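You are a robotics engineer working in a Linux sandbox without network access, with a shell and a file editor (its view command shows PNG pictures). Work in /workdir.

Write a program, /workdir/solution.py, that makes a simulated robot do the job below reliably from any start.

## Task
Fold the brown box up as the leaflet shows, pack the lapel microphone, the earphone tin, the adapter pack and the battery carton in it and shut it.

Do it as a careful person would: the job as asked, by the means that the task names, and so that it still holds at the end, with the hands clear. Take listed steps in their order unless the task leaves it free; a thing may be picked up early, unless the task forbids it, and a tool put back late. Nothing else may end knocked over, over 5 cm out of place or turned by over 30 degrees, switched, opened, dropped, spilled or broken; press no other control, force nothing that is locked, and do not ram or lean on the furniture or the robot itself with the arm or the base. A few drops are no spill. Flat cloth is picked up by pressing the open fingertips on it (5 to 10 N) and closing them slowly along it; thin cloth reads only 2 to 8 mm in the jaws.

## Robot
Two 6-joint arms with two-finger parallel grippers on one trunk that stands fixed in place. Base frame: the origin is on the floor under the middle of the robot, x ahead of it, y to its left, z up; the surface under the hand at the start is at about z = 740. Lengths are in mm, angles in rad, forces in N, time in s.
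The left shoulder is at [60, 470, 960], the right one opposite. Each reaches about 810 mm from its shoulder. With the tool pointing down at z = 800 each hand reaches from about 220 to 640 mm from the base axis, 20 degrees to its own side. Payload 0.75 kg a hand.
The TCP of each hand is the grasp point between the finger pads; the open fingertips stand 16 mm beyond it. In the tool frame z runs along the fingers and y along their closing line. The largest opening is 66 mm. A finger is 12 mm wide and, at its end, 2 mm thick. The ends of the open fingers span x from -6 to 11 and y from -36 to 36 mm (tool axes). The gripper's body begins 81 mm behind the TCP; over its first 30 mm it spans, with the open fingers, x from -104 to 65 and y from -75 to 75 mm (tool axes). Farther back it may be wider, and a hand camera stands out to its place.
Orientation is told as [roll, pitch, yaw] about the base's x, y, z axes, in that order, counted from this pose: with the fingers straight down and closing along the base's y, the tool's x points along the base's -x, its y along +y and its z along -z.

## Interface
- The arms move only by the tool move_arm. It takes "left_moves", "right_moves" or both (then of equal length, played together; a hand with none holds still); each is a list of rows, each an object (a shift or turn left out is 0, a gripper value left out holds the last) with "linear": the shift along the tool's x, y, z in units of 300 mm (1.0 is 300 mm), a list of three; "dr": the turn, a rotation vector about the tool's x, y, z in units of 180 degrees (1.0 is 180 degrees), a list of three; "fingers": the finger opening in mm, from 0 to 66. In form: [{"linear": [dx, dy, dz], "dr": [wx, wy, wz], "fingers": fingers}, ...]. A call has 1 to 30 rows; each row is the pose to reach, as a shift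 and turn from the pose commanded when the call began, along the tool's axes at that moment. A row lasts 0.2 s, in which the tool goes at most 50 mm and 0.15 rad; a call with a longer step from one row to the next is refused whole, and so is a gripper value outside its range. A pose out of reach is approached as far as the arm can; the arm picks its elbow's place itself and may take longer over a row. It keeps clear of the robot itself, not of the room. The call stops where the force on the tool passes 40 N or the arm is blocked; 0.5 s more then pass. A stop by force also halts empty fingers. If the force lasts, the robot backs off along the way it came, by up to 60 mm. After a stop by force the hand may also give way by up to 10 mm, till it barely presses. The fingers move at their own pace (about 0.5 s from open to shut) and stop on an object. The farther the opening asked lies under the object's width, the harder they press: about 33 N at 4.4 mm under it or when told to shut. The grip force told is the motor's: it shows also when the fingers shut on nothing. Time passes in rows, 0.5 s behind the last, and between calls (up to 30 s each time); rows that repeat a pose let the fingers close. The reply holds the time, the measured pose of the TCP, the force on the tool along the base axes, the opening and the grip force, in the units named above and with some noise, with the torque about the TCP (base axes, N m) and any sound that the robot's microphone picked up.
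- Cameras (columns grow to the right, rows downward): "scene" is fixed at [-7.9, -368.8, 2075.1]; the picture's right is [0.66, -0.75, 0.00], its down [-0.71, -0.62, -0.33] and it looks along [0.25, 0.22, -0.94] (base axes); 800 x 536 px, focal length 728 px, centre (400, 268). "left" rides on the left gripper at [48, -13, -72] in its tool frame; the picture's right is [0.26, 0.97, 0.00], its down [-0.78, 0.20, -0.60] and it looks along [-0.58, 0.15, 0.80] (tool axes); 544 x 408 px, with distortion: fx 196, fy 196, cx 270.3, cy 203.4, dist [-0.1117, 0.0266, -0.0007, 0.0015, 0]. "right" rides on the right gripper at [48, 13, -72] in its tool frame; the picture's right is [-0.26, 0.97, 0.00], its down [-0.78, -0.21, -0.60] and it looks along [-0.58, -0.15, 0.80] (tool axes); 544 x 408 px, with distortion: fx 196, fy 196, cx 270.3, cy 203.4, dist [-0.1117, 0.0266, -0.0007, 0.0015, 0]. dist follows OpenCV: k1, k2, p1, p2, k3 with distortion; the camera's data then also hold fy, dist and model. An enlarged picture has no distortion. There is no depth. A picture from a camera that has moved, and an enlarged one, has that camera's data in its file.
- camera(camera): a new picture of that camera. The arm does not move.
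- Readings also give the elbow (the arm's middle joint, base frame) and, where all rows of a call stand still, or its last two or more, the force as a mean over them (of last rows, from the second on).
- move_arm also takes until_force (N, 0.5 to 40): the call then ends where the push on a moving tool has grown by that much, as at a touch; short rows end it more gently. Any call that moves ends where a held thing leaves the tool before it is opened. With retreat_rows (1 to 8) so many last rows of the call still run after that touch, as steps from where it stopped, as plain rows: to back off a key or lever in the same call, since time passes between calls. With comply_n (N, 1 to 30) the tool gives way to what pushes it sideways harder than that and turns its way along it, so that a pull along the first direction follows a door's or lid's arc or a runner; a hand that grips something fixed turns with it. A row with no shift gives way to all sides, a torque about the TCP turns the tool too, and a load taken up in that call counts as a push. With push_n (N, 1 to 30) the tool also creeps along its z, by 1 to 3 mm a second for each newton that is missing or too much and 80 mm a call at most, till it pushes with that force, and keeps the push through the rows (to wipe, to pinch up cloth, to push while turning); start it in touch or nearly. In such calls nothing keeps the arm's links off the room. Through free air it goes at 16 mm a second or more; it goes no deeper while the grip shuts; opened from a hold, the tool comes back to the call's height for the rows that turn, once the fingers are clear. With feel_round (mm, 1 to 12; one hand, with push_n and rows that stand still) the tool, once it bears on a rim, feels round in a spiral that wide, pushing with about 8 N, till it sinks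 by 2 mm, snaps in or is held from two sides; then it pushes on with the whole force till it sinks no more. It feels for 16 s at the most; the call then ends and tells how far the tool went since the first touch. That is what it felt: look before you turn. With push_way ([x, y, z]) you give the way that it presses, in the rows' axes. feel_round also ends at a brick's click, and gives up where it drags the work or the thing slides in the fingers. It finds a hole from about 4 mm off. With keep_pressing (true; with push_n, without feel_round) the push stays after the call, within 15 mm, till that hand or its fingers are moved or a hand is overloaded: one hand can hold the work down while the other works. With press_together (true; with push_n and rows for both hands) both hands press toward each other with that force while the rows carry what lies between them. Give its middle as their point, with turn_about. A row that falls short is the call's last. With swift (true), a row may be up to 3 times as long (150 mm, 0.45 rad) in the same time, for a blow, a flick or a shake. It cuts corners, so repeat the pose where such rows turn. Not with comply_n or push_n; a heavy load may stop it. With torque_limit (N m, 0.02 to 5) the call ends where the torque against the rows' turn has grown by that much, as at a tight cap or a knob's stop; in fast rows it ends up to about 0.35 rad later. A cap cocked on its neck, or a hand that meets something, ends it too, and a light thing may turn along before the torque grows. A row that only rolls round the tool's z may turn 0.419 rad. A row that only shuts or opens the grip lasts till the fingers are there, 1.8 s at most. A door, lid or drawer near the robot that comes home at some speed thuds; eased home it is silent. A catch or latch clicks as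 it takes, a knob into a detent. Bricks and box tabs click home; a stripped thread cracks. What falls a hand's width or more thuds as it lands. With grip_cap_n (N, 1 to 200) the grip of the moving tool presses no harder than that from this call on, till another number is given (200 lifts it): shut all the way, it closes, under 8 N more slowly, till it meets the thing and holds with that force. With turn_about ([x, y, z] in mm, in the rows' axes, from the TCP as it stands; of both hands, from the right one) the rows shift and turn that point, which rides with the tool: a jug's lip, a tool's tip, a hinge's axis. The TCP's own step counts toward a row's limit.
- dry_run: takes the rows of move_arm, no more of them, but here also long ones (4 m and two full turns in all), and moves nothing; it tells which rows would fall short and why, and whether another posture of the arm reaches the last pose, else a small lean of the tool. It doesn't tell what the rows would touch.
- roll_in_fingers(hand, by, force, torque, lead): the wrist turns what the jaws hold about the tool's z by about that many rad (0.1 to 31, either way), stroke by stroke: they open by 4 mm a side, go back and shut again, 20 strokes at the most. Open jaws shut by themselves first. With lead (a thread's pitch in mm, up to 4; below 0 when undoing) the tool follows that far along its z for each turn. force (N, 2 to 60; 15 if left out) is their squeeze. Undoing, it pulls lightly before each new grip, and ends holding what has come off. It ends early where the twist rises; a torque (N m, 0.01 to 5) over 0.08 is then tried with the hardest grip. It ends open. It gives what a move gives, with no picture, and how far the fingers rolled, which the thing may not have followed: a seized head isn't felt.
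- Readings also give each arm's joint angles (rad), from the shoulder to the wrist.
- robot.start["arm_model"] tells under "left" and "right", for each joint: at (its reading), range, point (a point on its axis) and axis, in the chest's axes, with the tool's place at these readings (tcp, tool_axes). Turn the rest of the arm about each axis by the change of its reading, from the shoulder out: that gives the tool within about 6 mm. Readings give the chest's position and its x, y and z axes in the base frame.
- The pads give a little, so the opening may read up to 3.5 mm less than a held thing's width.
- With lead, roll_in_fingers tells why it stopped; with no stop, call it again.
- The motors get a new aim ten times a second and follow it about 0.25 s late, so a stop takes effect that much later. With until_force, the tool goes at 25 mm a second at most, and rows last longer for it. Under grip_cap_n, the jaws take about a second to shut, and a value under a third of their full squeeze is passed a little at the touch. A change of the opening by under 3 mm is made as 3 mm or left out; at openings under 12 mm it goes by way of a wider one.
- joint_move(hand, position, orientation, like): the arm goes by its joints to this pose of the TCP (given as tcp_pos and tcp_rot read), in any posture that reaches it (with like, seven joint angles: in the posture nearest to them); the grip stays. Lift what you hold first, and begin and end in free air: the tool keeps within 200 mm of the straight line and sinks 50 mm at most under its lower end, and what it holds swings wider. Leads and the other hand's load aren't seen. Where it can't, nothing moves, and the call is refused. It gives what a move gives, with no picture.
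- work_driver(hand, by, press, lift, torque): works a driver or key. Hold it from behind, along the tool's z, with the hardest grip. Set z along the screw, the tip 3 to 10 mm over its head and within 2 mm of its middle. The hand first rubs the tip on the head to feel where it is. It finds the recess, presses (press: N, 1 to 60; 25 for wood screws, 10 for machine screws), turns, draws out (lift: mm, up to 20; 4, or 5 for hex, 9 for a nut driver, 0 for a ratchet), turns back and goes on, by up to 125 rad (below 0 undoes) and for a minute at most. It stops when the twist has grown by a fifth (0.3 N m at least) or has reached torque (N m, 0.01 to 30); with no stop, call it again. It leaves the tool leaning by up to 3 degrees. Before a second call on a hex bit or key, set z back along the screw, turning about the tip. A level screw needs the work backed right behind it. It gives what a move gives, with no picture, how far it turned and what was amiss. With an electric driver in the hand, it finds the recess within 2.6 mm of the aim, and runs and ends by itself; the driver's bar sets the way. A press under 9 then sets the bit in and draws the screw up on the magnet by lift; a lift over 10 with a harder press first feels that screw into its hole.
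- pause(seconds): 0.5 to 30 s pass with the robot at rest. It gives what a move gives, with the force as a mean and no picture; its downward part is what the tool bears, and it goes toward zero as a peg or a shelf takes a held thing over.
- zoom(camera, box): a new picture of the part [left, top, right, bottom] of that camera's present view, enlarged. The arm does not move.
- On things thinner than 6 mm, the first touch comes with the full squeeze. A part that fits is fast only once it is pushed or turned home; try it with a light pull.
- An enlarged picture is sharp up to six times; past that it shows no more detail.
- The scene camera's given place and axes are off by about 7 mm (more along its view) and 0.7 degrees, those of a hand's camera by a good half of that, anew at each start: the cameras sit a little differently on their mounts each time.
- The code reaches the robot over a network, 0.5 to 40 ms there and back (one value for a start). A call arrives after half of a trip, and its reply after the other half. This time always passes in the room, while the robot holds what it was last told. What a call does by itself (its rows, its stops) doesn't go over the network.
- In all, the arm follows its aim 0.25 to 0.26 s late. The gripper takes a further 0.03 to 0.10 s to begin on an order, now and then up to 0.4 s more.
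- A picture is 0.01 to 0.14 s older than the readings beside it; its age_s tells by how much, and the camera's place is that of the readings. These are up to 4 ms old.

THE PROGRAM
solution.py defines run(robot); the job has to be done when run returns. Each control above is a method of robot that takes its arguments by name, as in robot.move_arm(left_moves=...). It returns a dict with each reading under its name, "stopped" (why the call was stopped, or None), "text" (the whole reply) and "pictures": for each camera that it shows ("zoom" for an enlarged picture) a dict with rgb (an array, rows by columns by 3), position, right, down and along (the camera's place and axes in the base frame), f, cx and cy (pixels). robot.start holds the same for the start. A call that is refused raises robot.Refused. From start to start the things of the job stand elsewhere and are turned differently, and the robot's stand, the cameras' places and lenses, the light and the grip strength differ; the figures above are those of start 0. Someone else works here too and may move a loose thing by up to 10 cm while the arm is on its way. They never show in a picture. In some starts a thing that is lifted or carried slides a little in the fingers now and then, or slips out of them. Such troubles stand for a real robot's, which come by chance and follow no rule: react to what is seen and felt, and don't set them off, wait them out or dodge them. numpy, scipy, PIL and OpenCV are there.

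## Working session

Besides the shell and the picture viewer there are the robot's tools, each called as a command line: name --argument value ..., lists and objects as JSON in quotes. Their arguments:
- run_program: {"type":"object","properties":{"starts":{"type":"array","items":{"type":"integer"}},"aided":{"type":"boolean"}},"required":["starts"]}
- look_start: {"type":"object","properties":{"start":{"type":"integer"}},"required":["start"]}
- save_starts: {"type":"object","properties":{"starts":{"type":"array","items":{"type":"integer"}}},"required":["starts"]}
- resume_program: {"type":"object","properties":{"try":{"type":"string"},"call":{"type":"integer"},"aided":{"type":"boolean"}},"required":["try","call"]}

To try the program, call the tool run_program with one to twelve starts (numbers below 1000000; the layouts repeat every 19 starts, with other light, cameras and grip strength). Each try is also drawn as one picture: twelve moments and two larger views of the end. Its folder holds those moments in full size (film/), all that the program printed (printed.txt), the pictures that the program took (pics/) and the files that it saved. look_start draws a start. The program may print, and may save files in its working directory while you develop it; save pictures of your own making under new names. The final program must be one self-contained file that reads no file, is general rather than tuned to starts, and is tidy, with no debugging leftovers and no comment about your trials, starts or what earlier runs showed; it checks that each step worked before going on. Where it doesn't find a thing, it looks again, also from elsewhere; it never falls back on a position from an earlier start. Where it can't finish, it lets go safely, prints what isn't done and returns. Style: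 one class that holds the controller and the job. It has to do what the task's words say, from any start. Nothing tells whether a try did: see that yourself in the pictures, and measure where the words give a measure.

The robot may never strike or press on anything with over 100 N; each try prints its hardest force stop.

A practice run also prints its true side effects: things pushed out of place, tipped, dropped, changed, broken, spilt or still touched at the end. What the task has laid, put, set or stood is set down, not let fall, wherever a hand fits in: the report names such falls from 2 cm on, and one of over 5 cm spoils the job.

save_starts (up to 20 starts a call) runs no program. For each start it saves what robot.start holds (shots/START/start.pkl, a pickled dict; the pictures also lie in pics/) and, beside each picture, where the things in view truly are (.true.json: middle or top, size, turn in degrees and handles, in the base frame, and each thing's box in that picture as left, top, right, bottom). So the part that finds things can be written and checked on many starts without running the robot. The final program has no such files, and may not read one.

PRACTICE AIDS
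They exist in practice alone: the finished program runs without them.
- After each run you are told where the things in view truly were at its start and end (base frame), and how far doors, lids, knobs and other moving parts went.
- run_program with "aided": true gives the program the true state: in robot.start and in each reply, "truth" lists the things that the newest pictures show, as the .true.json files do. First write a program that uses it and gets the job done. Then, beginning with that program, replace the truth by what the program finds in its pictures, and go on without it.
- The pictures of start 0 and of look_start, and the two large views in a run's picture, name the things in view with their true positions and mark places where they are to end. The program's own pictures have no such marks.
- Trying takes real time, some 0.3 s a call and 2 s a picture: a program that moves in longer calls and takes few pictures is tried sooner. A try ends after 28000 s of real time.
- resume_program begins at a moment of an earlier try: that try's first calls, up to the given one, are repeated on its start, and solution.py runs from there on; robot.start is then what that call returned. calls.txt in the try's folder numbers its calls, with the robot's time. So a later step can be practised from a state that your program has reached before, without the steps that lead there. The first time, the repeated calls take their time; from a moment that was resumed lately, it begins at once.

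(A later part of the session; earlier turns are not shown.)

View /workdir/runs/098_start1024/film.png

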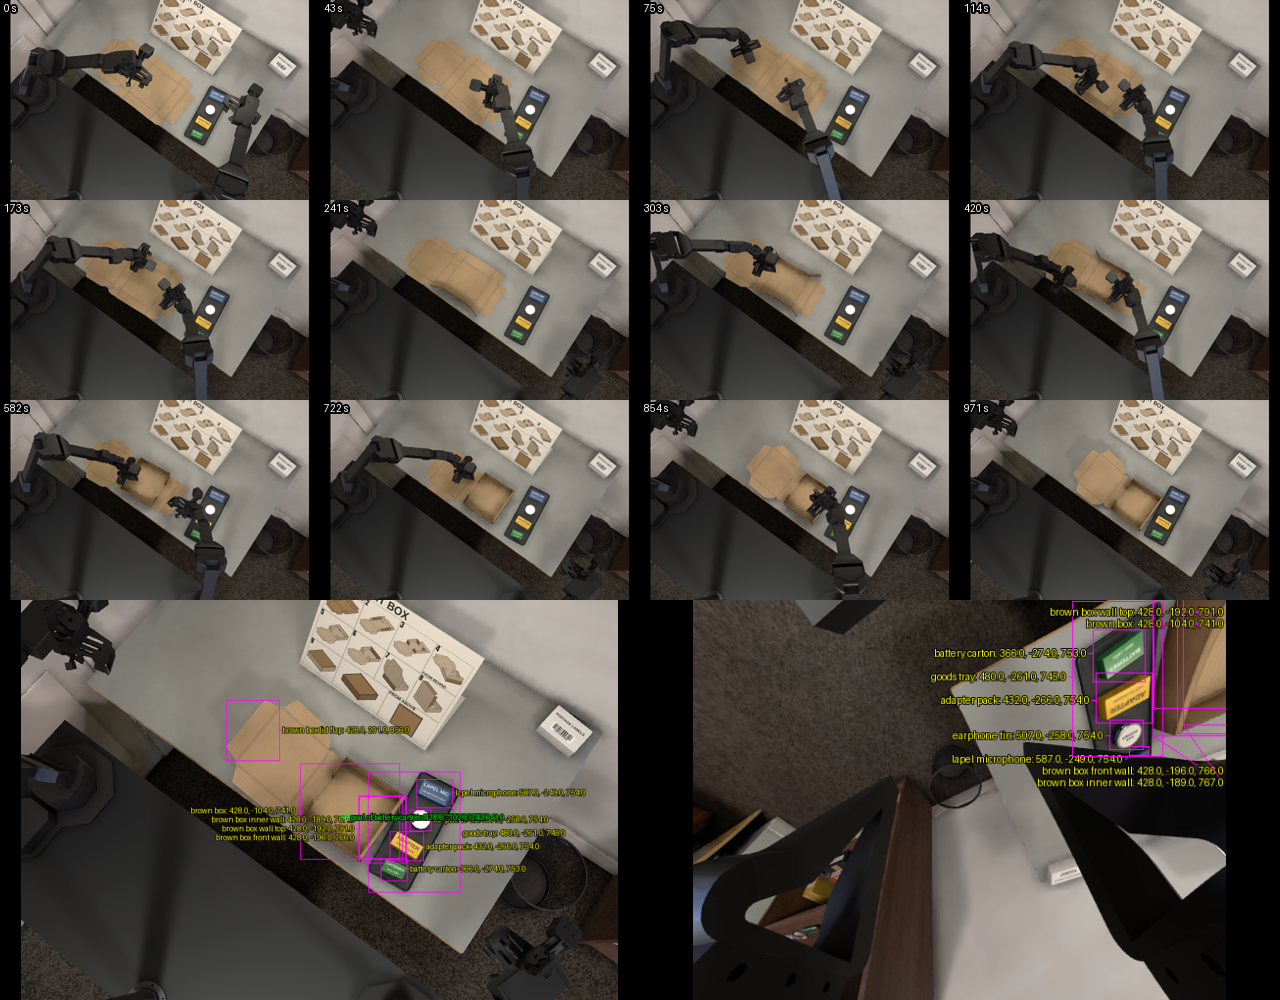

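View /workdir/runs/098_start1025/film.png

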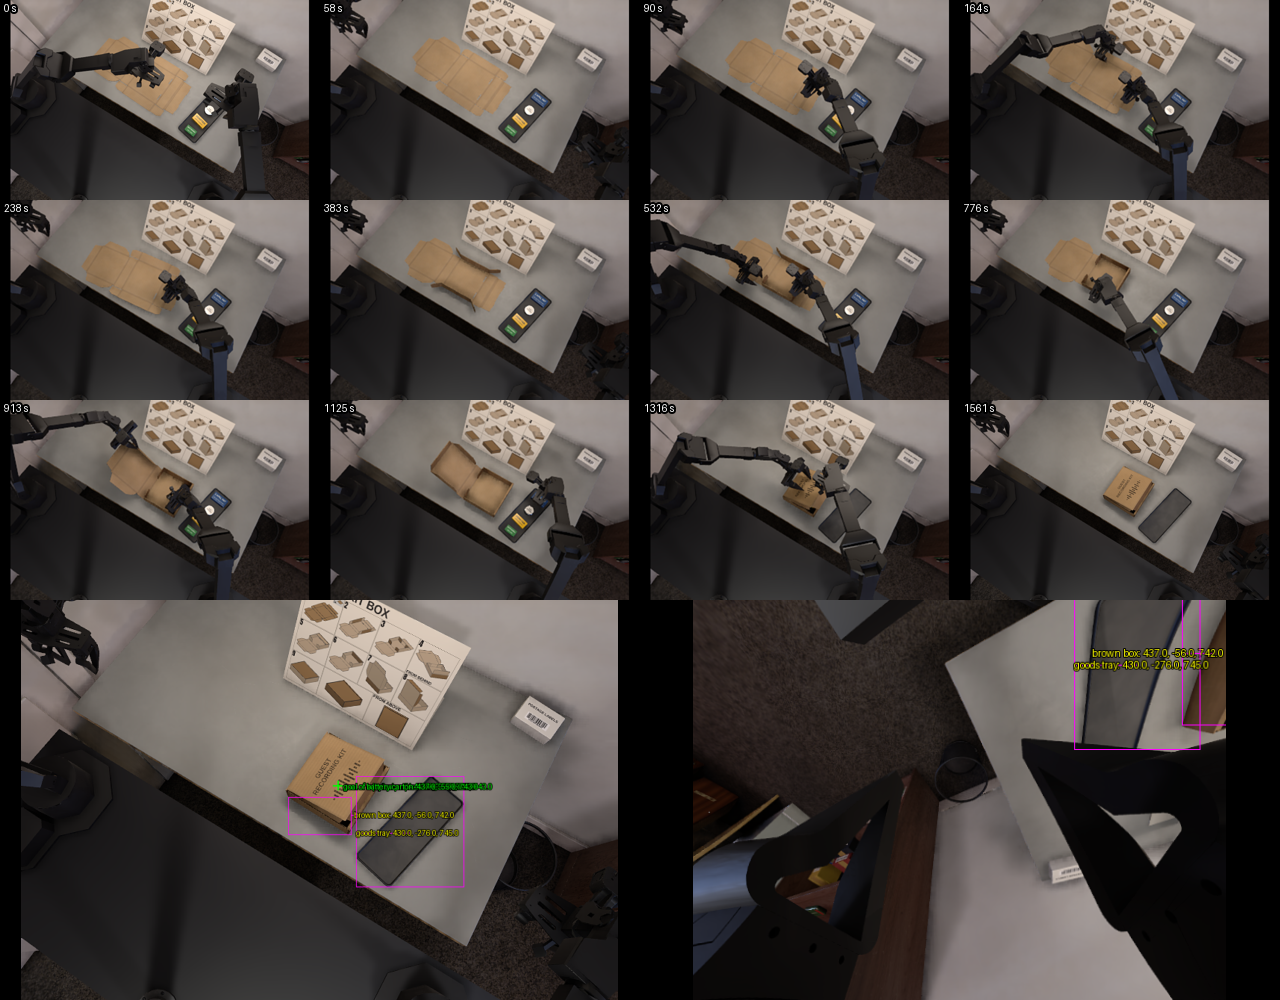

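```bash
cd /workdir && cat src/c_core.py
```

```text
# ---------------------------------------------------------------- the controller and the job

JOINT_STIFFNESS = np.array([90.0, 250.0, 230.0, 45.0, 140.0, 15.0]) * 1000      # N mm a rad
JOINT_ERROR = np.radians([1.2, 0.4, 0.5, 2.0, 1.5, 1.2])
MOUNT_ERROR = np.array([3.0, 3.0, 6.0, 2.5, 2.5, 2.5])
FRONT = ("front wall", "wall top", "inner wall")
LOCKED = {"front wall": 89.5, "wall top": 80.0, "inner wall": 99.0, "near side": 90.0, "far side": 90.0,
          "near front ear": 89.5, "far front ear": 89.5}
ROLL = [(62, 55, 16), (72, 66, 18), (78, 78, 20), (82, 90, 30), (84, 90, 45), (86, 90, 60), (88, 90, 75)]
PARKING = {"left": [(300, 520, 1000), (540, 600, 920)],
           "right": [(300, -520, 1000), (360, -770, 950), (60, -890, 950), (-240, -770, 950)]}


class GiveUp(Exception):
    """A step that can't be done."""


class Upset(Exception):
    """Something is not as the step under way took it to be."""


class BoxPacker:
    """Moves the arms, keeps track of the box and the goods, and does the job."""

    def __init__(self, robot):
        self.robot = robot
        self.reply = robot.start
        self.scene = robot.start["pictures"]["scene"]
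        self.scene_camera = camera_pose(self.scene)
        self.command = {h: self.read_pose(h) for h in HANDS}
        self.wanted = {h: self.read_joints(h) for h in HANDS}
        self.trim = {h: np.zeros(3) for h in HANDS}
        self.way = {h: np.zeros(6) for h in HANDS}
        self.push = {h: np.zeros(3) for h in HANDS}
        self.zero = {h: np.zeros(6) for h in HANDS}
        self.mount = {h: inv(self.read_pose(h)) @ camera_pose(robot.start["pictures"][h]) for h in HANDS}
        self.told_mount = dict(self.mount)
        self.parked = {h: self.out_of_sight(h) for h in HANDS}
        self.holder = None
        self.carrying = False
        self.sounds = ""
        self.box = None
        self.table_edge = self.leaflet = self.brown_room = None
        self.goods = {}
        self.first_seen = {}
        self.set_down = set()
        self.angle = dict.fromkeys(FOLDS, 0.0)
        self.seen = dict(self.angle)
        self.locked = ()
        self.place = None

    # -------- readings

    def take(self, reply):
        """Keeps the reply to a move or a pause; after any stop the robot commands the measured poses.
        Card that slides out of the jaws stops a call as a lost load does, but does no harm: gives the
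        row in which that happened, else 0. Any other stop upsets the step."""
        self.reply = reply
        self.sounds += str(reply.get("heard", ""))
        stop = reply["stopped"] or ("out of reach" if "out of reach" in reply["text"] else "")
        if not stop:
            return 0
        self.stop_note()
        self.command = {h: self.read_pose(h) for h in HANDS}
        if "left the tool" in stop and not self.carrying:
            row = re.search(r"row (\d+)", stop)
            return int(row.group(1)) if row else 1
        for hand in set(HANDS) - {self.holder}:
            self.wanted[hand] = self.read_joints(hand)
            self.push[hand], self.trim[hand], self.way[hand] = np.zeros(3), np.zeros(3), np.zeros(6)
        raise Upset(stop)

    def read_pose(self, hand):
        roll, pitch, yaw = self.reply[hand + "_tcp_rot"]
        return pose(rz(yaw) @ ry(pitch) @ rx(roll) @ DOWN, self.reply[hand + "_tcp_pos"])

    def read_joints(self, hand):
        told = np.delete(self.reply[hand + "_joint angles"], 2)
        finer = inverse(hand, self.read_pose(hand))
        return finer if finer is not None and abs(finer - told).max() < 0.01 else told

    def tip(self, hand):
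        """Where the fingertips truly are."""
        return forward(hand, self.read_joints(hand) + self.zero[hand]) @ TIP

    def target(self, hand):
        """Where the fingertips were last sent."""
        return forward(hand, self.wanted[hand] + self.zero[hand]) @ TIP

    def joints_for(self, hand, tip):
        """The joints' readings at which the fingertips truly are at a pose."""
        q = inverse(hand, tip @ inv(TIP))
        if q is None or (q - self.zero[hand] < JOINT_LOW).any() or (q - self.zero[hand] > JOINT_HIGH).any():
            raise Upset(f"the {hand} hand can't reach {tip[:3, 3].round()}")
        return q - self.zero[hand]

    # -------- moving

    def send(self, joints, fingers=None, push=None, **options):
        """Plays lists of joint angles. Each joint is led by its lag and by what it
        takes for the fingertips to push with the force given. Openings and forces are given for
        each row or once for all; a force given once is taken up evenly."""
        count = max(len(qs) for qs in joints.values())
        forces = {}
        for hand in joints:
            force = np.asarray((push or {}).get(hand, self.push[hand]), float)
            forces[hand] = force if force.ndim == 2 else np.linspace(self.push[hand], force, count + 1)[1:]
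        if self.holder and self.holder not in joints:
            forces[self.holder] = [0, 0, self.push[self.holder][2]] - sum(forces.values()) * [1, 1, 0]
            joints = {**joints, self.holder: [self.wanted[self.holder]]}
        rows = [{} for _ in range(count)]
        for hand, qs in joints.items():
            openings = np.broadcast_to((fingers or {}).get(hand), count)
            for row, q, force, opening in zip(rows, list(qs) + [qs[-1]] * count, forces[hand], openings):
                self.way[hand] = np.clip(self.way[hand] + (q - self.wanted[hand]) / np.radians(0.1), -1, 1)
                self.wanted[hand], self.push[hand] = q, force
                lead = lag(hand, q, self.way[hand]) + force @ jacobian(hand, q) / JOINT_STIFFNESS
                row[hand] = (shift(self.trim[hand]) @ forward(hand, q + lead), opening)
        self.play(rows, options)

    def play(self, rows, options):
        """Plays rows that give a pose and an opening for each moving hand, going on after a harmless stop."""
        while rows:
            steps, last = [], self.command
            for i, row in enumerate(rows):
                parts = int(max(max(np.divide(apart(last[h], T), (49, 0.145))) for h, (T, _) in row.items())) + 1
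                steps += [(i + k // parts, {h: (blend(last[h], T, k / parts), opening) for h, (T, opening) in row.items()})
                          for k in range(1, parts + 1)]
                last = {h: T for h, (T, _) in row.items()}
            steps, call = steps[:20], {h + "_moves": [] for h in rows[0]}
            for _, row in steps:
                for hand, (T, opening) in row.items():
                    step = inv(self.command[hand]) @ T
                    move = {"linear": (step[:3, 3] / 300).tolist(), "dr": (rotvec(step[:3, :3]) / np.pi).tolist()}
                    call[hand + "_moves"].append(move if opening is None else {**move, "fingers": float(opening)})
            if stopped_in := self.take(self.robot.move_arm(**call, **options)):
                rows = rows[steps[stopped_in - 1][0]:] or rows[-1:]
            else:
                self.command = {**self.command, **{h: T for h, (T, _) in steps[-1][1].items()}}
                rows = rows[steps[-1][0]:]

    def wait(self, seconds):
        self.take(self.robot.pause(seconds=seconds))

    def swing(self, fingers=None, **tips):
        """Takes hands to poses by the shortest turn of their joints."""
        ends = {h: self.joints_for(h, T) for h, T in tips.items()}
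        self.trim.update({h: np.zeros(3) for h in tips})
        count = max(int(max(abs(q - self.wanted[h]) / [0.07, 0.07, 0.09, 0.13, 0.13, 0.14])) + 1 for h, q in ends.items())
        self.send({h: np.linspace(self.wanted[h], q, count + 1)[1:] for h, q in ends.items()}, fingers)

    def glide(self, speed=100.0, fingers=None, push=None, **paths):
        """Takes hands through poses along straight lines, at `speed` mm a second. Openings and
        forces may be given for each pose."""
        paths = {h: [self.target(h)] + (p if isinstance(p, list) else [p]) for h, p in paths.items()}
        joints, along = {h: [] for h in paths}, []
        for i in range(len(next(iter(paths.values()))) - 1):
            gaps = [apart(p[i], p[i + 1]) for p in paths.values()]
            count = int(max(max(mm, 120 * rad) for mm, rad in gaps) / (0.2 * speed)) + 1
            along += [i + (k + 1) / count for k in range(count)]
            for h, p in paths.items():
                joints[h] += [self.joints_for(h, blend(p[i], p[i + 1], (k + 1) / count)) for k in range(count)]
        fingers = {h: spread([w[0], *w], along) if np.ndim(w) else w for h, w in (fingers or {}).items()}
        push = {h: spread([self.push[h], *f], along) if np.ndim(f) == 2 else f for h, f in (push or {}).items()}
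        self.send(joints, fingers, push)

    def lean_on(self, **forces):
        """Changes the force (N, base axes) with which hands push where they are."""
        self.send({h: [self.wanted[h]] * 3 for h in forces}, push=forces)

    def settle(self, *hands, within=0.8, tries=4):
        """Corrects the command of hands in free air till they are where they were sent."""
        for _ in range(tries):
            off = [h for h in hands if apart(self.tip(h), self.target(h))[0] > within]
            if not off:
                return
            for h in off:
                miss = (self.target(h) - self.tip(h))[:3, 3]
                turn = self.joints_for(h, shift(miss) @ self.target(h)) - self.wanted[h]
                self.way[h] = np.clip(self.way[h] + turn / np.radians(0.1), -1, 1)
                self.trim[h] = self.trim[h] + miss
            self.send({h: [self.wanted[h]] for h in off})

    def firmer(self, hand, limit, axes=1):
        """The push, up to `limit` N, that would take a hand under a load to where it was sent."""
        J, miss = jacobian(hand, self.wanted[hand]), (self.target(hand) - self.tip(hand))[:3, 3] * axes
        force = self.push[hand] + 0.9 * np.linalg.solve(J / JOINT_STIFFNESS @ J.T + 0.15 * np.eye(3), miss)
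        return force * limit / max(np.linalg.norm(force), limit)

    def follow(self, hand, poses, openings=None, limit=11.0):
        """Takes a hand through poses against a load, pushing harder where it falls behind."""
        for i, T in enumerate(poses):
            self.glide(40, openings and {hand: [openings[i]]}, {hand: self.firmer(hand, limit)}, **{hand: T})
            self.note(hand, f"f{i} {self.push[hand].round()}", self.frame)

    def insist(self, hand, limit=11.0, within=2.5, tries=3):
        """Pushes on till a hand under a load is where it was sent."""
        for _ in range(tries):
            if apart(self.tip(hand), self.target(hand))[0] > within:
                self.lean_on(**{hand: self.firmer(hand, limit)})
                self.note(hand, f"insist {self.push[hand].round()}", self.frame)

    def grip(self, hand, opening, force=200):
        """Opens or shuts the jaws; they press with `force` N at the most till the next grip."""
        self.send({hand: [self.wanted[hand]] * 3}, {hand: opening}, grip_cap_n=force)
        return self.reply[hand + "_gripper_width"]

    # -------- looking

    def out_of_sight(self, hand):
        """The resting pose in which an arm hides least of the work from the scene camera."""
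        work = np.array([(x, y, TABLE) for x in range(290, 600, 50) for y in range(-330, 460, 50)])
        size, (x0, y0, _) = np.array(self.scene["rgb"].shape[1::-1]), SHOULDER[hand]
        column, row = np.clip(project(self.scene, self.scene_camera, work), 0, size - 1).astype(int).T
        poses = [pose(rz(np.arctan2(y - y0, x - x0)) @ DOWN, [x, y, z]) for x, y, z in PARKING[hand]]
        arms = [arm_shapes(hand, self.joints_for(hand, T)) for T in poses]
        hidden = [covered(self.scene, self.scene_camera, arm)[row, column].mean() for arm in arms]
        print("hidden", hand, np.round(hidden, 2))
        return poses[np.argmin(hidden + 0.015 * np.arange(len(poses)))]

    def look(self, hand):
        """A hand camera's picture, and the joint angles it was taken at."""
        picture = self.robot.camera(camera=hand)["pictures"][hand]
        return picture, inverse(hand, camera_pose(picture) @ inv(self.told_mount[hand]))

    def look_down(self, points, margin):
        """The scene camera's enlarged view of some points and of `margin` mm round them."""
        px = project(self.scene, self.scene_camera, points)
        size = np.array(self.scene["rgb"].shape[1::-1])
        half = np.ptp(px, axis=0) / 2 + margin * self.scene["f"] / np.linalg.norm(points[0] - self.scene_camera[:3, 3])
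        half = size * min((half / size).max(), 0.5)
        middle = np.clip((px.min(0) + px.max(0)) / 2, half, size - half)
        return self.robot.zoom(camera="scene", box=np.r_[middle - half, middle + half].tolist())["pictures"]["zoom"]

    def box_corners(self, angles=None):
        return on_slabs(slab_motions(self.box, angles or self.angle), slab_points()[0])

    def evidence(self, picture, camera):
        """What in a picture speaks for card. The table's rim, the leaflet's drawings and parts of the room are brown as well."""
        points = at_height(camera, rays_of(picture, camera, np.indices(picture["rgb"].shape[1::-1]).T + 0.5), TABLE)
        x, y = points.transpose(2, 0, 1)
        inward = x - self.table_edge[0] - self.table_edge[1] * y
        plain = (abs(inward + 5) > 13) & (x < self.leaflet[0] + self.leaflet[1] * y)
        if camera is not self.scene_camera:
            return card_evidence(picture["rgb"], plain, inward < -5, np.zeros_like(plain))
        if self.brown_room is not None:
            plain &= sample(self.brown_room, project(self.scene, camera, np.dstack([points, np.full_like(x, TABLE)]))) < 0.5
        arms = [shape for h in HANDS for shape in arm_shapes(h, self.read_joints(h) + self.zero[h])]
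        return card_evidence(picture["rgb"], plain, inward < -5, covered(picture, camera, arms))

    def learn_room(self):
        """Notes, while the blank lies flat, the free strip of the table and what else is brown in the scene camera's view."""
        picture = self.robot.camera(camera="scene")["pictures"]["scene"]
        self.table_edge, self.leaflet = free_strip(picture, self.scene_camera, self.box)
        blank = cv2.dilate(paint(picture, self.scene_camera, slab_motions(self.box, self.angle)), np.ones((7, 7), np.uint8))
        brown = np.float32((self.evidence(picture, self.scene_camera)[0] > 0.3) & (blank == 0))
        self.brown_room = cv2.dilate(cv2.erode(brown, np.ones((4, 4), np.uint8)), np.ones((7, 7), np.uint8))

    def check_box(self):
        """Makes sure that the box is still where it was last seen."""
        picture = self.look_down(self.box_corners(), 40)
        view = picture, self.scene_camera, self.evidence(picture, self.scene_camera)
        box, _ = fit_box(*view, self.box, [self.angle], [])
        gain = likeness(*view, box, self.angle) - likeness(*view, self.box, self.angle)
        self.check_note(picture, box, gain)
        if gain > 800 and np.greater(apart(box, self.box), (8, 0.07)).any():
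            raise Upset("the box has moved")

    def see(self, *outcomes):
        """Finds the box's pose and fold angles anew. They may be as last seen, as the step since
        then meant them to be, or as in another of its possible outcomes."""
        guesses = [dict(self.angle), self.seen] + [{**self.angle, **outcome} for outcome in outcomes]
        loose = [fold for fold in FOLDS if fold not in self.locked and any(abs(guess[fold]) > 1.5 for guess in guesses)]
        results = []
        for margin, folds in ((50, loose), (200, loose), (50, loose), (50, FOLDS), (None, FOLDS)):
            if margin:
                corners = np.concatenate([self.box_corners(guess) for guess in guesses])
                picture, camera = self.look_down(corners, margin), self.scene_camera
            else:
                picture, camera = self.look_from("right", carry(self.box, [0, 30, 0]), 300)
                self.park()
            evidence = self.evidence(picture, camera)
            box, angle = fit_box(picture, camera, evidence, self.box, guesses, folds)
            moved = apart(box, self.box)[0]
            results.append((misfit(picture, camera, evidence, box, angle) + (moved > 200) + 0.1 * (margin == 200), box, angle))
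            self.see_note(picture, camera, guesses, *results[-1])
            self.box = box if moved <= 200 else self.box
            if moved < 40 and results[-1][0] < 0.04:
                break
        wrong, self.box, self.seen = min(results[::-1], key=lambda result: round(result[0] / 0.04 - 0.5))
        self.angle.update(self.seen)
        if wrong > 0.25:
            raise GiveUp("making out the box")

    def look_from(self, hand, place, distance, style=(15, 0, 0)):
        """A hand camera's picture of a place that the fingers point at, and the camera's pose."""
        self.swing(fingers={hand: 66}, **{hand: self.within_reach(hand, pose(aim(*style), place) @ shift([0, 0, -distance]))})
        return self.look_now(hand)

    def look_now(self, hand):
        """A hand camera's picture from where it is, and the camera's true pose."""
        picture, q = self.look(hand)
        return picture, forward(hand, q + self.zero[hand]) @ self.mount[hand]

    def find_blank(self):
        """Looks for the flat blank with the scene camera and, unless that shows it clearly, with the hands'."""
        self.swing(fingers={h: 66 for h in HANDS}, **self.parked)
        found = [search_blank(self.robot.camera(camera="scene")["pictures"]["scene"], self.scene_camera)]
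        for hand in HANDS if found[0][1] < 0.6 else ():
            found.append(search_blank(*self.look_from(hand, [430, -100 * MIRROR[hand], TABLE], 260)))
            self.park()
        self.box, match = max(found, key=lambda f: f[1])
        print("blank", self.box[:3, 3], np.degrees(yaw_of(self.box)), match)
        return match > 0.3

    def calibrate(self):
        """Looks at the flat blank with all cameras and works out where it lies, where the cameras
        truly sit and by how much each joint's reading is off. Tells whether the views agree."""
        def from_the_scene():
            coarse = inv(self.box) @ self.scene_camera
            fit = fit_rim(self.look_down(self.box_corners(), 50), coarse, 0.3)
            print("scene fit", bool(fit))
            return inv(fit[0] if fit else coarse)

        before, views, bounds = from_the_scene(), [], {}
        spots = {"left": [(-90, 60, 110, 20, -40, -40), (-60, 170, 80, 5, -40, 35), (-40, 60, 120, 20, -80, -120),
                          (-80, 0, 70, 30, -30, -80), (-70, 230, 130, 15, -100, -60), (-110, 110, 130, 25, 0, 10)],
                 "right": [(-90, -70, 110, 20, 40, 40), (-70, -110, 80, 10, 40, -30), (-30, -90, 120, 20, 80, 120),
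                           (-80, 0, 70, 35, 30, 80), (-60, -170, 130, 15, 90, 60), (-120, -60, 130, 25, 10, -10)]}
        for hand in HANDS:
            pictures = []
            for x, y, z, lean, heading, roll in spots[hand]:
                self.swing(**{hand: self.within_reach(hand, pose(aim(lean, heading, roll), carry(self.box, [x, y, z])))})
                picture, q = self.look(hand)
                pictures.append(picture)
                fit = fit_rim(picture, inv(self.box) @ forward(hand, q) @ self.told_mount[hand])
                print(hand, None if fit is None else np.sqrt(fit[1].diagonal()).max().round(1), end="; ")
                if fit is not None:
                    views.append((hand, q, fit[0], np.linalg.cholesky(np.linalg.inv(fit[1] + 0.3 * np.eye(6))).T))
            bounds[hand] = (pictures[0], fingertip_bounds(pictures, self.told_mount[hand]))
            self.park(hand)
        after = from_the_scene()
        print("scene", np.round(apart(before, after), 3))
        if np.greater(apart(before, after), (4, 0.02)).any():
            return False

        def unpack(x):
            box = pose(rz(x[2] / 200) @ self.box[:3, :3], self.box[:3, 3] + [x[0], x[1], 0])
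            zero = {h: x[3 + 12 * i:9 + 12 * i] * JOINT_ERROR for i, h in enumerate(HANDS)}
            mount = {h: self.told_mount[h] @ nudged(np.eye(4), x[9 + 12 * i:15 + 12 * i] * MOUNT_ERROR)
                     for i, h in enumerate(HANDS)}
            return box, zero, mount

        def misses(x):
            box, zero, mount = unpack(x)
            out = [x[:3] / 20, x[3:]]
            for hand, q, seen, weight in views:
                T = inv(box) @ forward(hand, q + zero[hand]) @ mount[hand]
                out.append(weight @ np.r_[T[:3, 3] - seen[:3, 3], 200 * rotvec(T[:3, :3] @ seen[:3, :3].T)])
            for hand, (picture, found) in bounds.items():
                for end, (ways, reach) in zip(FINGER_ENDS, found):
                    out.append((project(picture, mount[hand], end) @ ways.T).max(0) - reach)
            return np.concatenate(out)

        fit = least_squares(misses, np.zeros(27), loss="soft_l1", f_scale=2.0)
        print("\ncal rms", fit.fun[27:-20].std().round(2), "fingers", fit.fun[-20:].round(1), "box", unpack(fit.x)[0][:3, 3], np.degrees(yaw_of(unpack(fit.x)[0])).round(2))
        if min(sum(view[0] == hand for view in views) for hand in HANDS) < 3 or np.median(abs(fit.fun)) > 2:
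            return False
        self.box, self.zero, self.mount = unpack(fit.x)
        print({h: np.degrees(z).round(1) for h, z in self.zero.items()}, (fit.x[9:15] * MOUNT_ERROR).round(1), (fit.x[21:27] * MOUNT_ERROR).round(1), np.median(abs(fit.fun)).round(2))
        self.scene_camera = self.box @ inv(after)
        return True

    def within_reach(self, hand, tip):
        """The pose, leant away from the shoulder if it would else need a nearly straight arm."""
        out = tip[:3, 3] - SHOULDER[hand]
        more = rotmat(np.radians(1) * unit([out[1], -out[0], 0]))
        for _ in range(45):
            if np.linalg.norm(carry(tip, [0, 0, -WRIST_TO_TCP - TIP[2, 3]]) - SHOULDER[hand]) < 580:
                break
            tip = pose(more @ tip[:3, :3], tip[:3, 3])
        return tip
```

```bash
cd /workdir && cat src/d_fold.py
```

```text
    # -------- holding the blank

    def crease(self, panel, along=0.0):
        """A crease's frame in the room, as the panel it hangs on stands now."""
        return self.box @ folded(self.angle)[PANELS[panel][0]] @ crease_of(panel) @ shift([0, along, 0])

    def room(self, tip):
        """How far a hand's body is from the table, the robot's stand and the leaflet, which leans back."""
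        x, y, z = carry(tip, HAND).T
        foot, slope = self.leaflet
        return np.min([z - TABLE, np.maximum(x - STAND[0], z - STAND[1]), foot + slope * y + 0.55 * (z - TABLE) - x])

    def easiest(self, hand, plan, choices):
        """The first choice for which the arm goes comfortably and clear through all the plan's poses."""
        margins = []
        for choice in choices:
            poses = plan(choice)
            margins.append(min(min(ease(hand, T), self.room(T) - 10) for T in poses) - 25 * winds_round(hand, poses))
            if margins[-1] >= 0:
                break
        print("  easiest", hand, choices[int(np.argmax(margins))], np.round(max(margins), 1))
        return choices[int(np.argmax(margins))]

    def on_card(self, x, y, lean, heading, roll=0, z=CARD):
        """Pose with the lowest corner of the shut fingertips at a place of the box frame."""
        R = aim(lean, heading, heading + roll)
        return self.box @ pose(R, [x, y, z]) @ shift([HALF_TIP, 2, 0] * np.clip(10 * R[2], -1, 1))

    def press(self, force, **tips):
        """Sets shut fingertips down on the card and presses it on the table."""
        self.swing(fingers={h: 0 for h in tips}, **{h: shift([0, 0, 110]) @ T for h, T in tips.items()})
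        self.check_box()
        self.glide(**{h: shift([0, 0, 10]) @ T for h, T in tips.items()})
        self.glide(speed=25, **tips)
        self.lean_on(**{h: [0, 0, -force] for h in tips})
        self.check_box()

    def hold(self, hand, x, y, lean, heading, roll=0, force=12):
        """One hand holds the box down while the other works."""
        def plan(style):
            return [shift([0, 0, z]) @ self.on_card(x, y, *style, roll) for z in (0, 110)]

        styles = [(lean + more, heading - turn * np.sign(heading)) for more in (0, 2, 4, 6) for turn in (0, 8)]
        self.press(force, **{hand: plan(self.easiest(hand, plan, styles))[0]})
        self.holder = hand

    def lift_off(self, *hands):
        """Hands stop pressing and go straight up."""
        self.holder = None
        self.lean_on(**{h: [0, 0, 0] for h in hands})
        self.glide(**{h: shift([0, 0, 110]) @ self.target(h) for h in hands})

    def let_go(self, *hands):
        """Lifts hands off the box, once the others are out of the way, and parks them."""
        for other in set(HANDS) - set(hands):
            self.park(other)
        self.lift_off(*hands)
        self.park()

    def park(self, *hands):
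        self.swing(**{h: self.parked[h] for h in hands or HANDS})

    def slide(self, goal, weight):
        """Slides the box to a pose with one hand on its lid and one on its floor, each pressing with
        `weight` N. It goes in short steps, as a fingertip that falls behind wedges itself on the table."""
        motion, tips = goal @ inv(self.box), {}
        for hand, spots, heading, roll in [("left", [(0, 250)], -120, 0), ("right", [(-30, -10), (0, -48)], 75, 180)]:
            def plan(style):
                T = self.on_card(*style, heading, roll)
                return [shift([0, 0, z]) @ M @ T for M in (np.eye(4), motion) for z in (0, 110)]

            tips[hand] = plan(self.easiest(hand, plan, [(*spot, lean) for spot in spots for lean in range(12, 40, 3)]))[0]
        self.press(weight, **tips)
        tips = {h: shift((self.tip(h) - T)[:3, 3] * [1, 1, 0]) @ T for h, T in tips.items()}
        ways = {h: (motion @ T - T)[:3, 3] for h, T in tips.items()}
        self.lean_on(**{h: weight * (0.6 * way / (np.linalg.norm(way) + 2) - [0, 0, 1]) for h, way in ways.items()})
        for f in np.linspace(0, 1, int(max(map(np.linalg.norm, ways.values())) / 12) + 2)[1:]:
            self.glide(speed=40, **{h: blend(self.box, goal, f) @ inv(self.box) @ T for h, T in tips.items()})
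            self.note("left", f"slid {self.push['left'].round()}"), self.note("right", f"slid {self.push['right'].round()}")
            for _ in range(1 if f < 1 else 3):
                if max(np.linalg.norm((self.tip(h) - self.target(h))[:2, 3]) for h in HANDS) > 3:
                    self.lean_on(**{h: [*self.firmer(h, weight + 8, [1, 1, 0])[:2], -weight] for h in HANDS})
        self.box = goal
        self.let_go(*HANDS)

    # -------- folding

    def jaws(self, frame, side, tilt, skew):
        """Tool axes with the jaws across a crease: `side` (1 or -1) says which finger is the outer
        one, `tilt` leans the fingers toward the free edge and `skew` along the crease (degrees)."""
        upright = np.column_stack([[0, side, 0], [side, 0, 0], [0, 0, -1]])
        return frame[:3, :3] @ ry(-np.radians(tilt)) @ rx(np.radians(skew)) @ upright

    def finger_at(self, frame, side, tilt, skew, out, up, offset):
        """Pose with the lower corner of a fingertip, `offset` mm outward of the jaws' middle, at a
        place across a crease."""
        R = self.jaws(frame, side, tilt, skew)
        corner = np.sign(R[2, 0]) * HALF_TIP * min(abs(skew) / 3, 1)
        return pose(R, carry(frame, [out, 0, up])) @ shift([corner, -side * offset, 0])

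    def astride(self, frame, side, skew, inner, outer):
        """Pose and opening with the inner and the outer fingertip at places (out, up) across a crease."""
        out, up = np.subtract(outer, inner)
        opening = np.hypot(out, up)
        return self.finger_at(frame, side, np.degrees(np.arctan2(up, out)), skew, *inner, -opening / 2), opening

    def prise(self, hand, frame, width, squeeze, upto=37, back=12.5, inward=5, clinch=0):
        """Raises a flat panel: one fingertip presses behind the crease, the other grips the panel's
        edge, and the hand rolls over the first; `clinch` is a harder squeeze for the end. Tells
        whether the edge stayed in the jaws."""
        def rolled(angle, style):
            side, first, last = style
            a = np.radians(angle)
            edge = (width * np.cos(a), width * np.sin(a) - CARD / 2 + 0.3) if angle else (66 - back, -CARD / 2 + 0.3)
            return self.astride(frame, side, first + (last - first) * angle / upto, (-back, CARD / 2), edge)[0]

        def plan(style):
            return [shift([0, 0, 70]) @ rolled(0, style)] + [rolled(a, style) for a in np.linspace(0, upto, 6)]

        skews = range(-40, 41, 10)
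        styles = sorted(((side, a, b) for side in (1, -1) for a in skews for b in skews),
                        key=lambda k: 2 * abs(k[1]) + abs(k[1] - k[2]) + 8 * self.turned_in(hand, rolled(0, (k[0], 0, 0))))
        style = self.easiest(hand, plan, styles)
        start, poses = rolled(0, style), [rolled(a, style) for a in np.arange(upto, 0, -4)[::-1]]
        # A roll toward the shoulder takes weight off the fingertip.
        toward_shoulder = frame[:2, 0] @ unit(start[:2, 3] - SHOULDER[hand][:2]) > 0.3
        self.swing(fingers={hand: 66}, **{hand: shift([0, 0, 70]) @ start})
        self.glide(**{hand: shift([0, 0, 9]) @ start})
        self.glide(speed=15, **{hand: shift([0, 0, 3]) @ start})
        self.settle(hand)
        self.glide(speed=15, **{hand: start})
        self.lean_on(**{hand: [0, 0, -12]})
        self.grip(hand, width - 14, squeeze)
        self.lean_on(**{hand: [0, 0, -16] - inward * frame[:3, 0]})
        self.note(hand, f"shut {self.reply[hand + '_wrist_force']}", frame)
        forces = [self.push[hand] - [0, 0, 6 * toward_shoulder]] * (len(poses) - 1) + [self.push[hand]]
        self.glide(speed=30, push={hand: forces}, **{hand: poses})
        self.note(hand, f"rolled {self.reply[hand + '_wrist_force']}", frame)
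        if clinch:
            self.grip(hand, width - 14, clinch)
            self.note(hand, "clinched", frame)
        self.wait(7)
        opening = self.reply[hand + "_gripper_width"]
        self.send({hand: [self.wanted[hand]] * 2}, {hand: min(opening + 7, 66)}, {hand: [[0, 0, -5], [0, 0, 0]]})
        self.note(hand, "open", frame)
        self.glide(**{hand: shift([0, 0, 80]) @ self.target(hand)})
        self.grip(hand, 66)
        return opening > width - 12

    def turned_in(self, hand, tip):
        """How much a hand's small camera faces away from its own shoulder, from -1 to 1."""
        return tip[:3, 0] @ unit(tip[:3, 3] - SHOULDER[hand])

    def standing(self, panel, angles):
        """A panel's frame in the room (as its crease's, but turned with it) if some folds were at these angles."""
        return self.box @ folded({**self.angle, **angles})[panel] @ crease_of(panel)

    def behind(self, panel, angles, R, finger, out, along):
        """Where the tip of a finger (1 or -1) is when it lies `out` and `along` from a panel's
        crease and the finger touches the panel's outside; R holds the tool's axes."""
        frame = self.standing(panel, angles)
        points = (FINGER * [1, finger, 1]) @ R.T @ frame[:3, :3] + [out, along, 0]
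        corners = carry(inv(crease_of(panel)), [(x, y, 0) for x, y in PANELS[panel][3]])
        low, high = corners.min(0), corners.max(0)
        over = (points[:, 0] <= high[0]) & (points[:, 1] >= low[1]) & (points[:, 1] <= high[1])
        return carry(frame, [out, along, -CARD / 2 - points[over, 2].max(initial=0)])

    def under(self, crease, panel, angles, R, finger, overlap):
        """Where the tip of a finger (1 or -1) is when it touches a raised panel from outside,
        `overlap` mm from the free edge; R holds the tool's axes."""
        across = [[f * width_of(panel), 0, -CARD / 2] for f in (0, 0.5, 1)]
        root, _, edge = face = carry(inv(crease) @ self.standing(panel, angles), across)
        points = (FINGER * [1, finger, 1]) @ R.T @ crease[:3, :3]
        low = max(edge[2] - overlap * (1 if edge[0] > root[0] else unit(edge - root)[2]), 1.0)
        up = low - points[:, 2].min()
        points = points[up + points[:, 2] < max(edge[2], low) + 1.5]
        return carry(crease, [(np.interp(up + points[:, 2], face[:, 2], face[:, 0]) - points[:, 0]).max(), 0, up])

    def hook(self, hand, crease, panel, stages, styles, seconds, force=11):
        """Gets the outer fingertip under a raised panel's edge, takes the panel through stages of
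        fold angles, holds it at the last and lets it come back."""
        gap = carry(inv(crease) @ self.standing(panel, stages[0]), [width_of(panel), 0, -CARD / 2])[2]

        def hooked(stage, style):
            side, first, skew = style
            R = self.jaws(crease, side, np.interp(sum(stage.values()), [30, 90], [first, -15]), skew)
            overlap = np.interp(sum(stage.values()), [30, 65], [min(gap - 1, 16), 16])
            return pose(R, self.under(crease, panel, stage, R, side, overlap)) @ shift([0, -33 * side, 0])

        def path(style):
            poses = [hooked(stage, style) for stage in stages]
            beside = shift(9 * crease[:3, 0]) @ poses[0]
            bite = [shift(-d * crease[:3, 0]) @ T for d, T in zip((2, 2.5, 2), poses)]
            return [shift([0, 0, 80]) @ beside, beside] + bite + poses[3:]

        above, beside, *poses = path(self.easiest(hand, path, styles))
        self.swing(fingers={hand: 66}, **{hand: above})
        self.glide(**{hand: shift([0, 0, 5]) @ beside})
        self.glide(speed=15, **{hand: beside})
        self.settle(hand, tries=2)
        self.note(hand, "beside", crease)
        self.frame = crease
        self.follow(hand, poses)
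        self.insist(hand, force, 2.0, 5)
        self.wait(seconds)
        self.note(hand, "held", crease)
        back = [T for T, stage in zip(poses, stages) if sum(stage.values()) > 0.45 * sum(stages[-1].values())][::-1]
        self.glide(speed=60, push={hand: [0, 0, 0]}, **{hand: back + [shift(8 * crease[:3, 0]) @ back[-1]]})
        self.note(hand, "back", crease)
        self.glide(**{hand: shift([0, 0, 80]) @ self.target(hand)})

    def fold_over(self, panel, along, upto, styles):
        """Takes a raised panel so far over that it comes back to the angle wanted."""
        start = self.angle[panel] if self.angle[panel] > 36 else 13.0
        stages = [{panel: a} for a in (start, start + 10, *np.arange(upto, start + 18, -16)[::-1])]
        self.hook("left", self.crease(panel, along), panel, stages, styles, 8, 22)
        self.angle[panel] = sprung_back(upto)

    def fold_ear(self, end, which, upto=146):
        """Sweeps an ear in with the outer fingertip, then takes it on with the inner one and
        squeezes it toward its side."""
        panel, side, hand = f"{end} {which} ear", end + " side", "right" if which == "front" else "left"
        wall, start, outer = self.standing(side, {}), self.angle[panel], ENDS[end] * -MIRROR[hand]
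        up = np.sign(self.crease(panel)[2, 1])
        outward, away = self.crease(side)[:3, 0], self.crease(panel)[:3, 0]

        def sweeping(angle, style):
            """Low at first and rising, or the side would lean in and the ear dig into the card under it."""
            R = self.jaws(self.crease(side), outer, *style)
            height = max(-15, 44 * np.sin(np.radians(style[0])) - 16) + np.interp(angle, [0, 50], [0, 9])
            return pose(R, self.behind(panel, {panel: angle}, R, outer, 42, up * height)) @ shift([0, -22 * outer, 0])

        def squeezing(angle, style):
            """The hand's pose and opening."""
            R = self.jaws(self.crease(side), outer, *style)
            inner = self.behind(panel, {panel: angle}, R, -outer, 40, -7 * up)
            to_wall = (inner - self.behind(side, {}, R, outer, 22, 0)) @ wall[:3, 2] / -(outer * R[:, 1] @ wall[:3, 2])
            opening = np.clip(to_wall + np.interp(angle, [100, 125], [14, 0]), 0, 66)
            return pose(R, inner) @ shift([0, outer * opening / 2, 0]), opening

        def sweep(style):
            return [shift([0, 0, 70] + 16 * outward) @ sweeping(start, style), sweeping(45, style), sweeping(100, style)]

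        styles = [(tilt, -outer * skew) for tilt in (0, 6, 12, 18, 24, 30) for skew in (28, 34, 40)]
        first = self.easiest(hand, sweep, styles)
        second = self.easiest(hand, lambda k: [squeezing(a, k)[0] for a in (35, 90, upto)], styles)
        beside = shift(16 * outward) @ sweeping(start, first)
        self.swing(fingers={hand: 44}, **{hand: shift([0, 0, 70]) @ beside})
        self.glide(**{hand: beside})
        self.settle(hand)
        self.note(hand, "behind")
        self.glide(speed=40, **{hand: [sweeping(a, first) for a in np.linspace(start, 50, 7)]})
        self.note(hand, "50")
        self.glide(speed=40, **{hand: [sweeping(a, first) for a in np.linspace(60, 100, 5)]})
        self.note(hand, "swept")
        self.check_box()
        again, opening = squeezing(35, second)
        self.glide(**{hand: [shift(35 * away) @ sweeping(60, first)]})
        self.glide(fingers={hand: opening}, **{hand: [shift(25 * away) @ again, again]})
        self.note(hand, "again")
        poses, openings = zip(*[squeezing(a, second) for a in np.linspace(40, upto, 12)])
        self.glide(speed=40, fingers={hand: openings}, **{hand: list(poses)})
        self.note(hand, f"squeezed {openings[-1]:.1f}")
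        self.wait(10)
        self.note(hand, "held")
        poses, openings = zip(*[squeezing(a, second) for a in np.linspace(upto - 12, 65, 6)])
        self.glide(speed=60, fingers={hand: openings}, **{hand: list(poses)})
        self.note(hand, "back")
        self.glide(**{hand: shift([0, 0, 70]) @ self.target(hand)})
        self.angle[panel] = 86.0

    def either_way(self, hand, frame, skews):
        """Ways to set the jaws across a crease, first those with the small camera toward the shoulder."""
        sides = sorted((1, -1), key=lambda side: self.turned_in(hand, pose(self.jaws(frame, side, 0, 0), frame[:3, 3])))
        return [(side, skew) for skew in skews for side in sides]

    def feel_table(self, hand):
        """Lets the fingertips sink on the table just under them. Gives how much higher than their aim they stay."""
        self.lean_on(**{hand: [0, 0, -10]})
        self.note(hand, "table", self.frame)
        return self.tip(hand)[2, 3] - self.target(hand)[2, 3]

    def raise_front_wall(self):
        """Takes the front wall up against the ears by its raised edge, then pushes on close above
        the wall top, so that the crease under that gives and not the one over it."""
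        hand, crease, flat = "right", self.crease("front wall", -40), self.angle["front wall"] < 12
        rest = np.array([0, 1, 5] if flat else [self.angle[p] for p in FRONT])
        rising = [] if flat else [(rest, 24)]
        rising += [([a, rest[1] + b, rest[2] + b], out) for a, b, out in
                   [(10, 4, 35), (22, 6, 31), (42, 6, 24), (66, 6, 20), (90, 6, 18)] if a > rest[0] + 1]
        bending = [((90, top, 22), out) for top, out in [(20, 18), (40, 17), (60, 15), (80, 12)]]

        def pushing(stage, out, style):
            side, tilt, skew = style
            R = self.jaws(crease, side, tilt, skew)
            return pose(R, self.behind("inner wall", dict(zip(FRONT, stage)), R, side, out, -40)) @ shift([0, -33 * side, 0])

        styles = [(side, tilt, skew) for tilt in (-40, -34) for side, skew in self.either_way(hand, crease, (0, 10, -10, 20))]
        style = self.easiest(hand, lambda k: [pushing(*stage, k) for stage in rising + bending], styles)
        poses = [pushing(*stage, style) for stage in rising + bending]
        beside = self.finger_at(crease, *style, 113, 4, 33) if flat else shift(24 * crease[:3, 0]) @ poses[0]
        self.swing(fingers={hand: 66}, **{hand: shift([0, 0, 60]) @ beside})
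        self.glide(**{hand: shift([0, 0, 5]) @ beside})
        self.glide(speed=15, **{hand: beside})
        self.frame = crease
        if flat:
            beside = shift([0, 0, self.feel_table(hand) + 2]) @ beside
            self.glide(speed=15, push={hand: [0, 0, 0]}, **{hand: [shift([0, 0, 4]) @ beside, beside]})
            self.settle(hand, tries=3)
            self.note(hand, "beside", crease)
            scoop = ((7, 0), (14, 0), (16, 5), (23, 10))
            self.follow(hand, [shift([0, 0, z] - inward * crease[:3, 0]) @ beside for inward, z in scoop])
        self.follow(hand, poses[:len(rising)])
        for T in poses[len(rising):]:
            self.follow(hand, [T], limit=22)
            self.insist(hand, 22, 4.0)
        self.wait(6)
        self.note(hand, "held", crease)
        away = [shift([0, 0, z] + out * crease[:3, 0]) @ poses[-1] for out, z in ((15, 15), (70, 25))]
        self.glide(speed=60, push={hand: [0, 0, 0]}, **{hand: away})
        self.note(hand, "back", crease)
        self.angle.update(zip(FRONT, (51, 43, 13)))

    def roll_front_wall(self):
        """One fingertip rolls the inner wall over the ears while the other backs the front wall.
        An inner wall that is curled already has to clear the ears first."""
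        hand, crease = "right", self.crease("front wall", -50)

        def outside(panel, angles, out):
            return carry(inv(crease) @ self.standing(panel, angles), [out, 0, -CARD / 2])[::2]

        def rolling(front, top, inner, style):
            """The hand's pose and opening. With no angle for the inner wall it keeps off that."""
            side, skew = style
            R, angles = self.jaws(crease, side, -38, skew), dict(zip(FRONT, (front, top, inner or 0)))
            if inner is None:
                return pose(R, self.behind("front wall", angles, R, side, 32, -50)) @ shift([0, -side * 33, 0]), 66
            if top + inner < 90 or front <= 70:
                return pose(R, self.behind("inner wall", angles, R, -side, 33, -50)) @ shift([0, side * 25, 0]), 50
            return self.astride(crease, side, skew, outside("inner wall", angles, np.interp(top + inner, [90, 180], [35, 31])),
                                outside("front wall", angles, np.interp(top + inner, [90, 180], [30, 18])))

        rest = np.array([self.angle[p] for p in FRONT])
        if rest[0] > 78:
            stages = [(90, 90, 40)]
        elif rest[1:].sum() > 88:
            stages = [(a, 0, None) for a in (48, 60, 70, 80, 89)] + [(89, 60, 45), (89, 65, 55), (89, 78, 62), (89, 88, 75)]
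        else:
            stages = [rest] + [np.maximum(rest, stage) for stage in ROLL if sum(stage) > rest.sum() + 8]
        styles = self.either_way(hand, crease, (10, 5, 0, 15, -10, 20, -20))
        style = self.easiest(hand, lambda k: [rolling(*stage, k)[0] for stage in stages], styles)
        poses, openings = zip(*[rolling(*stage, style) for stage in stages])
        aside = crease[:3, 0] * (0.65 if rest[0] > 78 else 1)
        self.swing(fingers={hand: openings[0]}, **{hand: shift(32 * aside + [0, 0, 45]) @ poses[0]})
        self.glide(**{hand: shift(12 * aside) @ poses[0]})
        self.note(hand, "before", crease)
        self.frame = crease
        self.follow(hand, poses, openings)
        self.seat_tabs(hand, crease, style[0])

    def seat_tabs(self, hand, crease, side):
        """The jaws squeeze the rolled wall just above the floor, where alone its tabs don't jam on
        their way to the slots; the inner finger then draws them down."""
        low, openings = zip(*[self.astride(crease, side, 18, (-w, 4), (1.4, 4)) for w in (27, 20, 14, 8)])
        self.glide(speed=30, fingers={hand: 28}, push={hand: [0, 0, 0]}, **{hand: shift([0, 0, 18]) @ low[0]})
        for _ in range(3):
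            self.follow(hand, low[:1], openings[:1])
            self.insist(hand, 11, 1.5)
            self.follow(hand, low[1:], openings[1:])
            self.grip(hand, 0)
            self.note(hand, "shut", crease)
            for lift in (4, 8, 11):
                if self.reply[hand + "_gripper_width"] > 9.5:
                    self.glide(speed=15, **{hand: shift([0, 0, lift]) @ low[-1]})
                    self.note(hand, f"up {lift}", crease)
            for tilt in (0, 6, 12):
                if "click" not in self.sounds:
                    self.glide(speed=15, **{hand: shift([0, 0, -2]) @ self.finger_at(crease, side, tilt, 18, -3.3, 4, 0)})
                    self.note(hand, f"down {tilt}", crease)
            self.wait(3)
            self.note(hand, "held", crease)
            self.glide(speed=40, fingers={hand: 28}, push={hand: [0, 0, 0]}, **{hand: shift([0, 0, 4]) @ low[1]})
            self.note(hand, "open", crease)
            if "click" in self.sounds:
                break
        self.angle.update({p: LOCKED[p] for p in FRONT})
        self.glide(fingers={hand: 44}, **{hand: shift([0, 0, 90]) @ low[1]})
```

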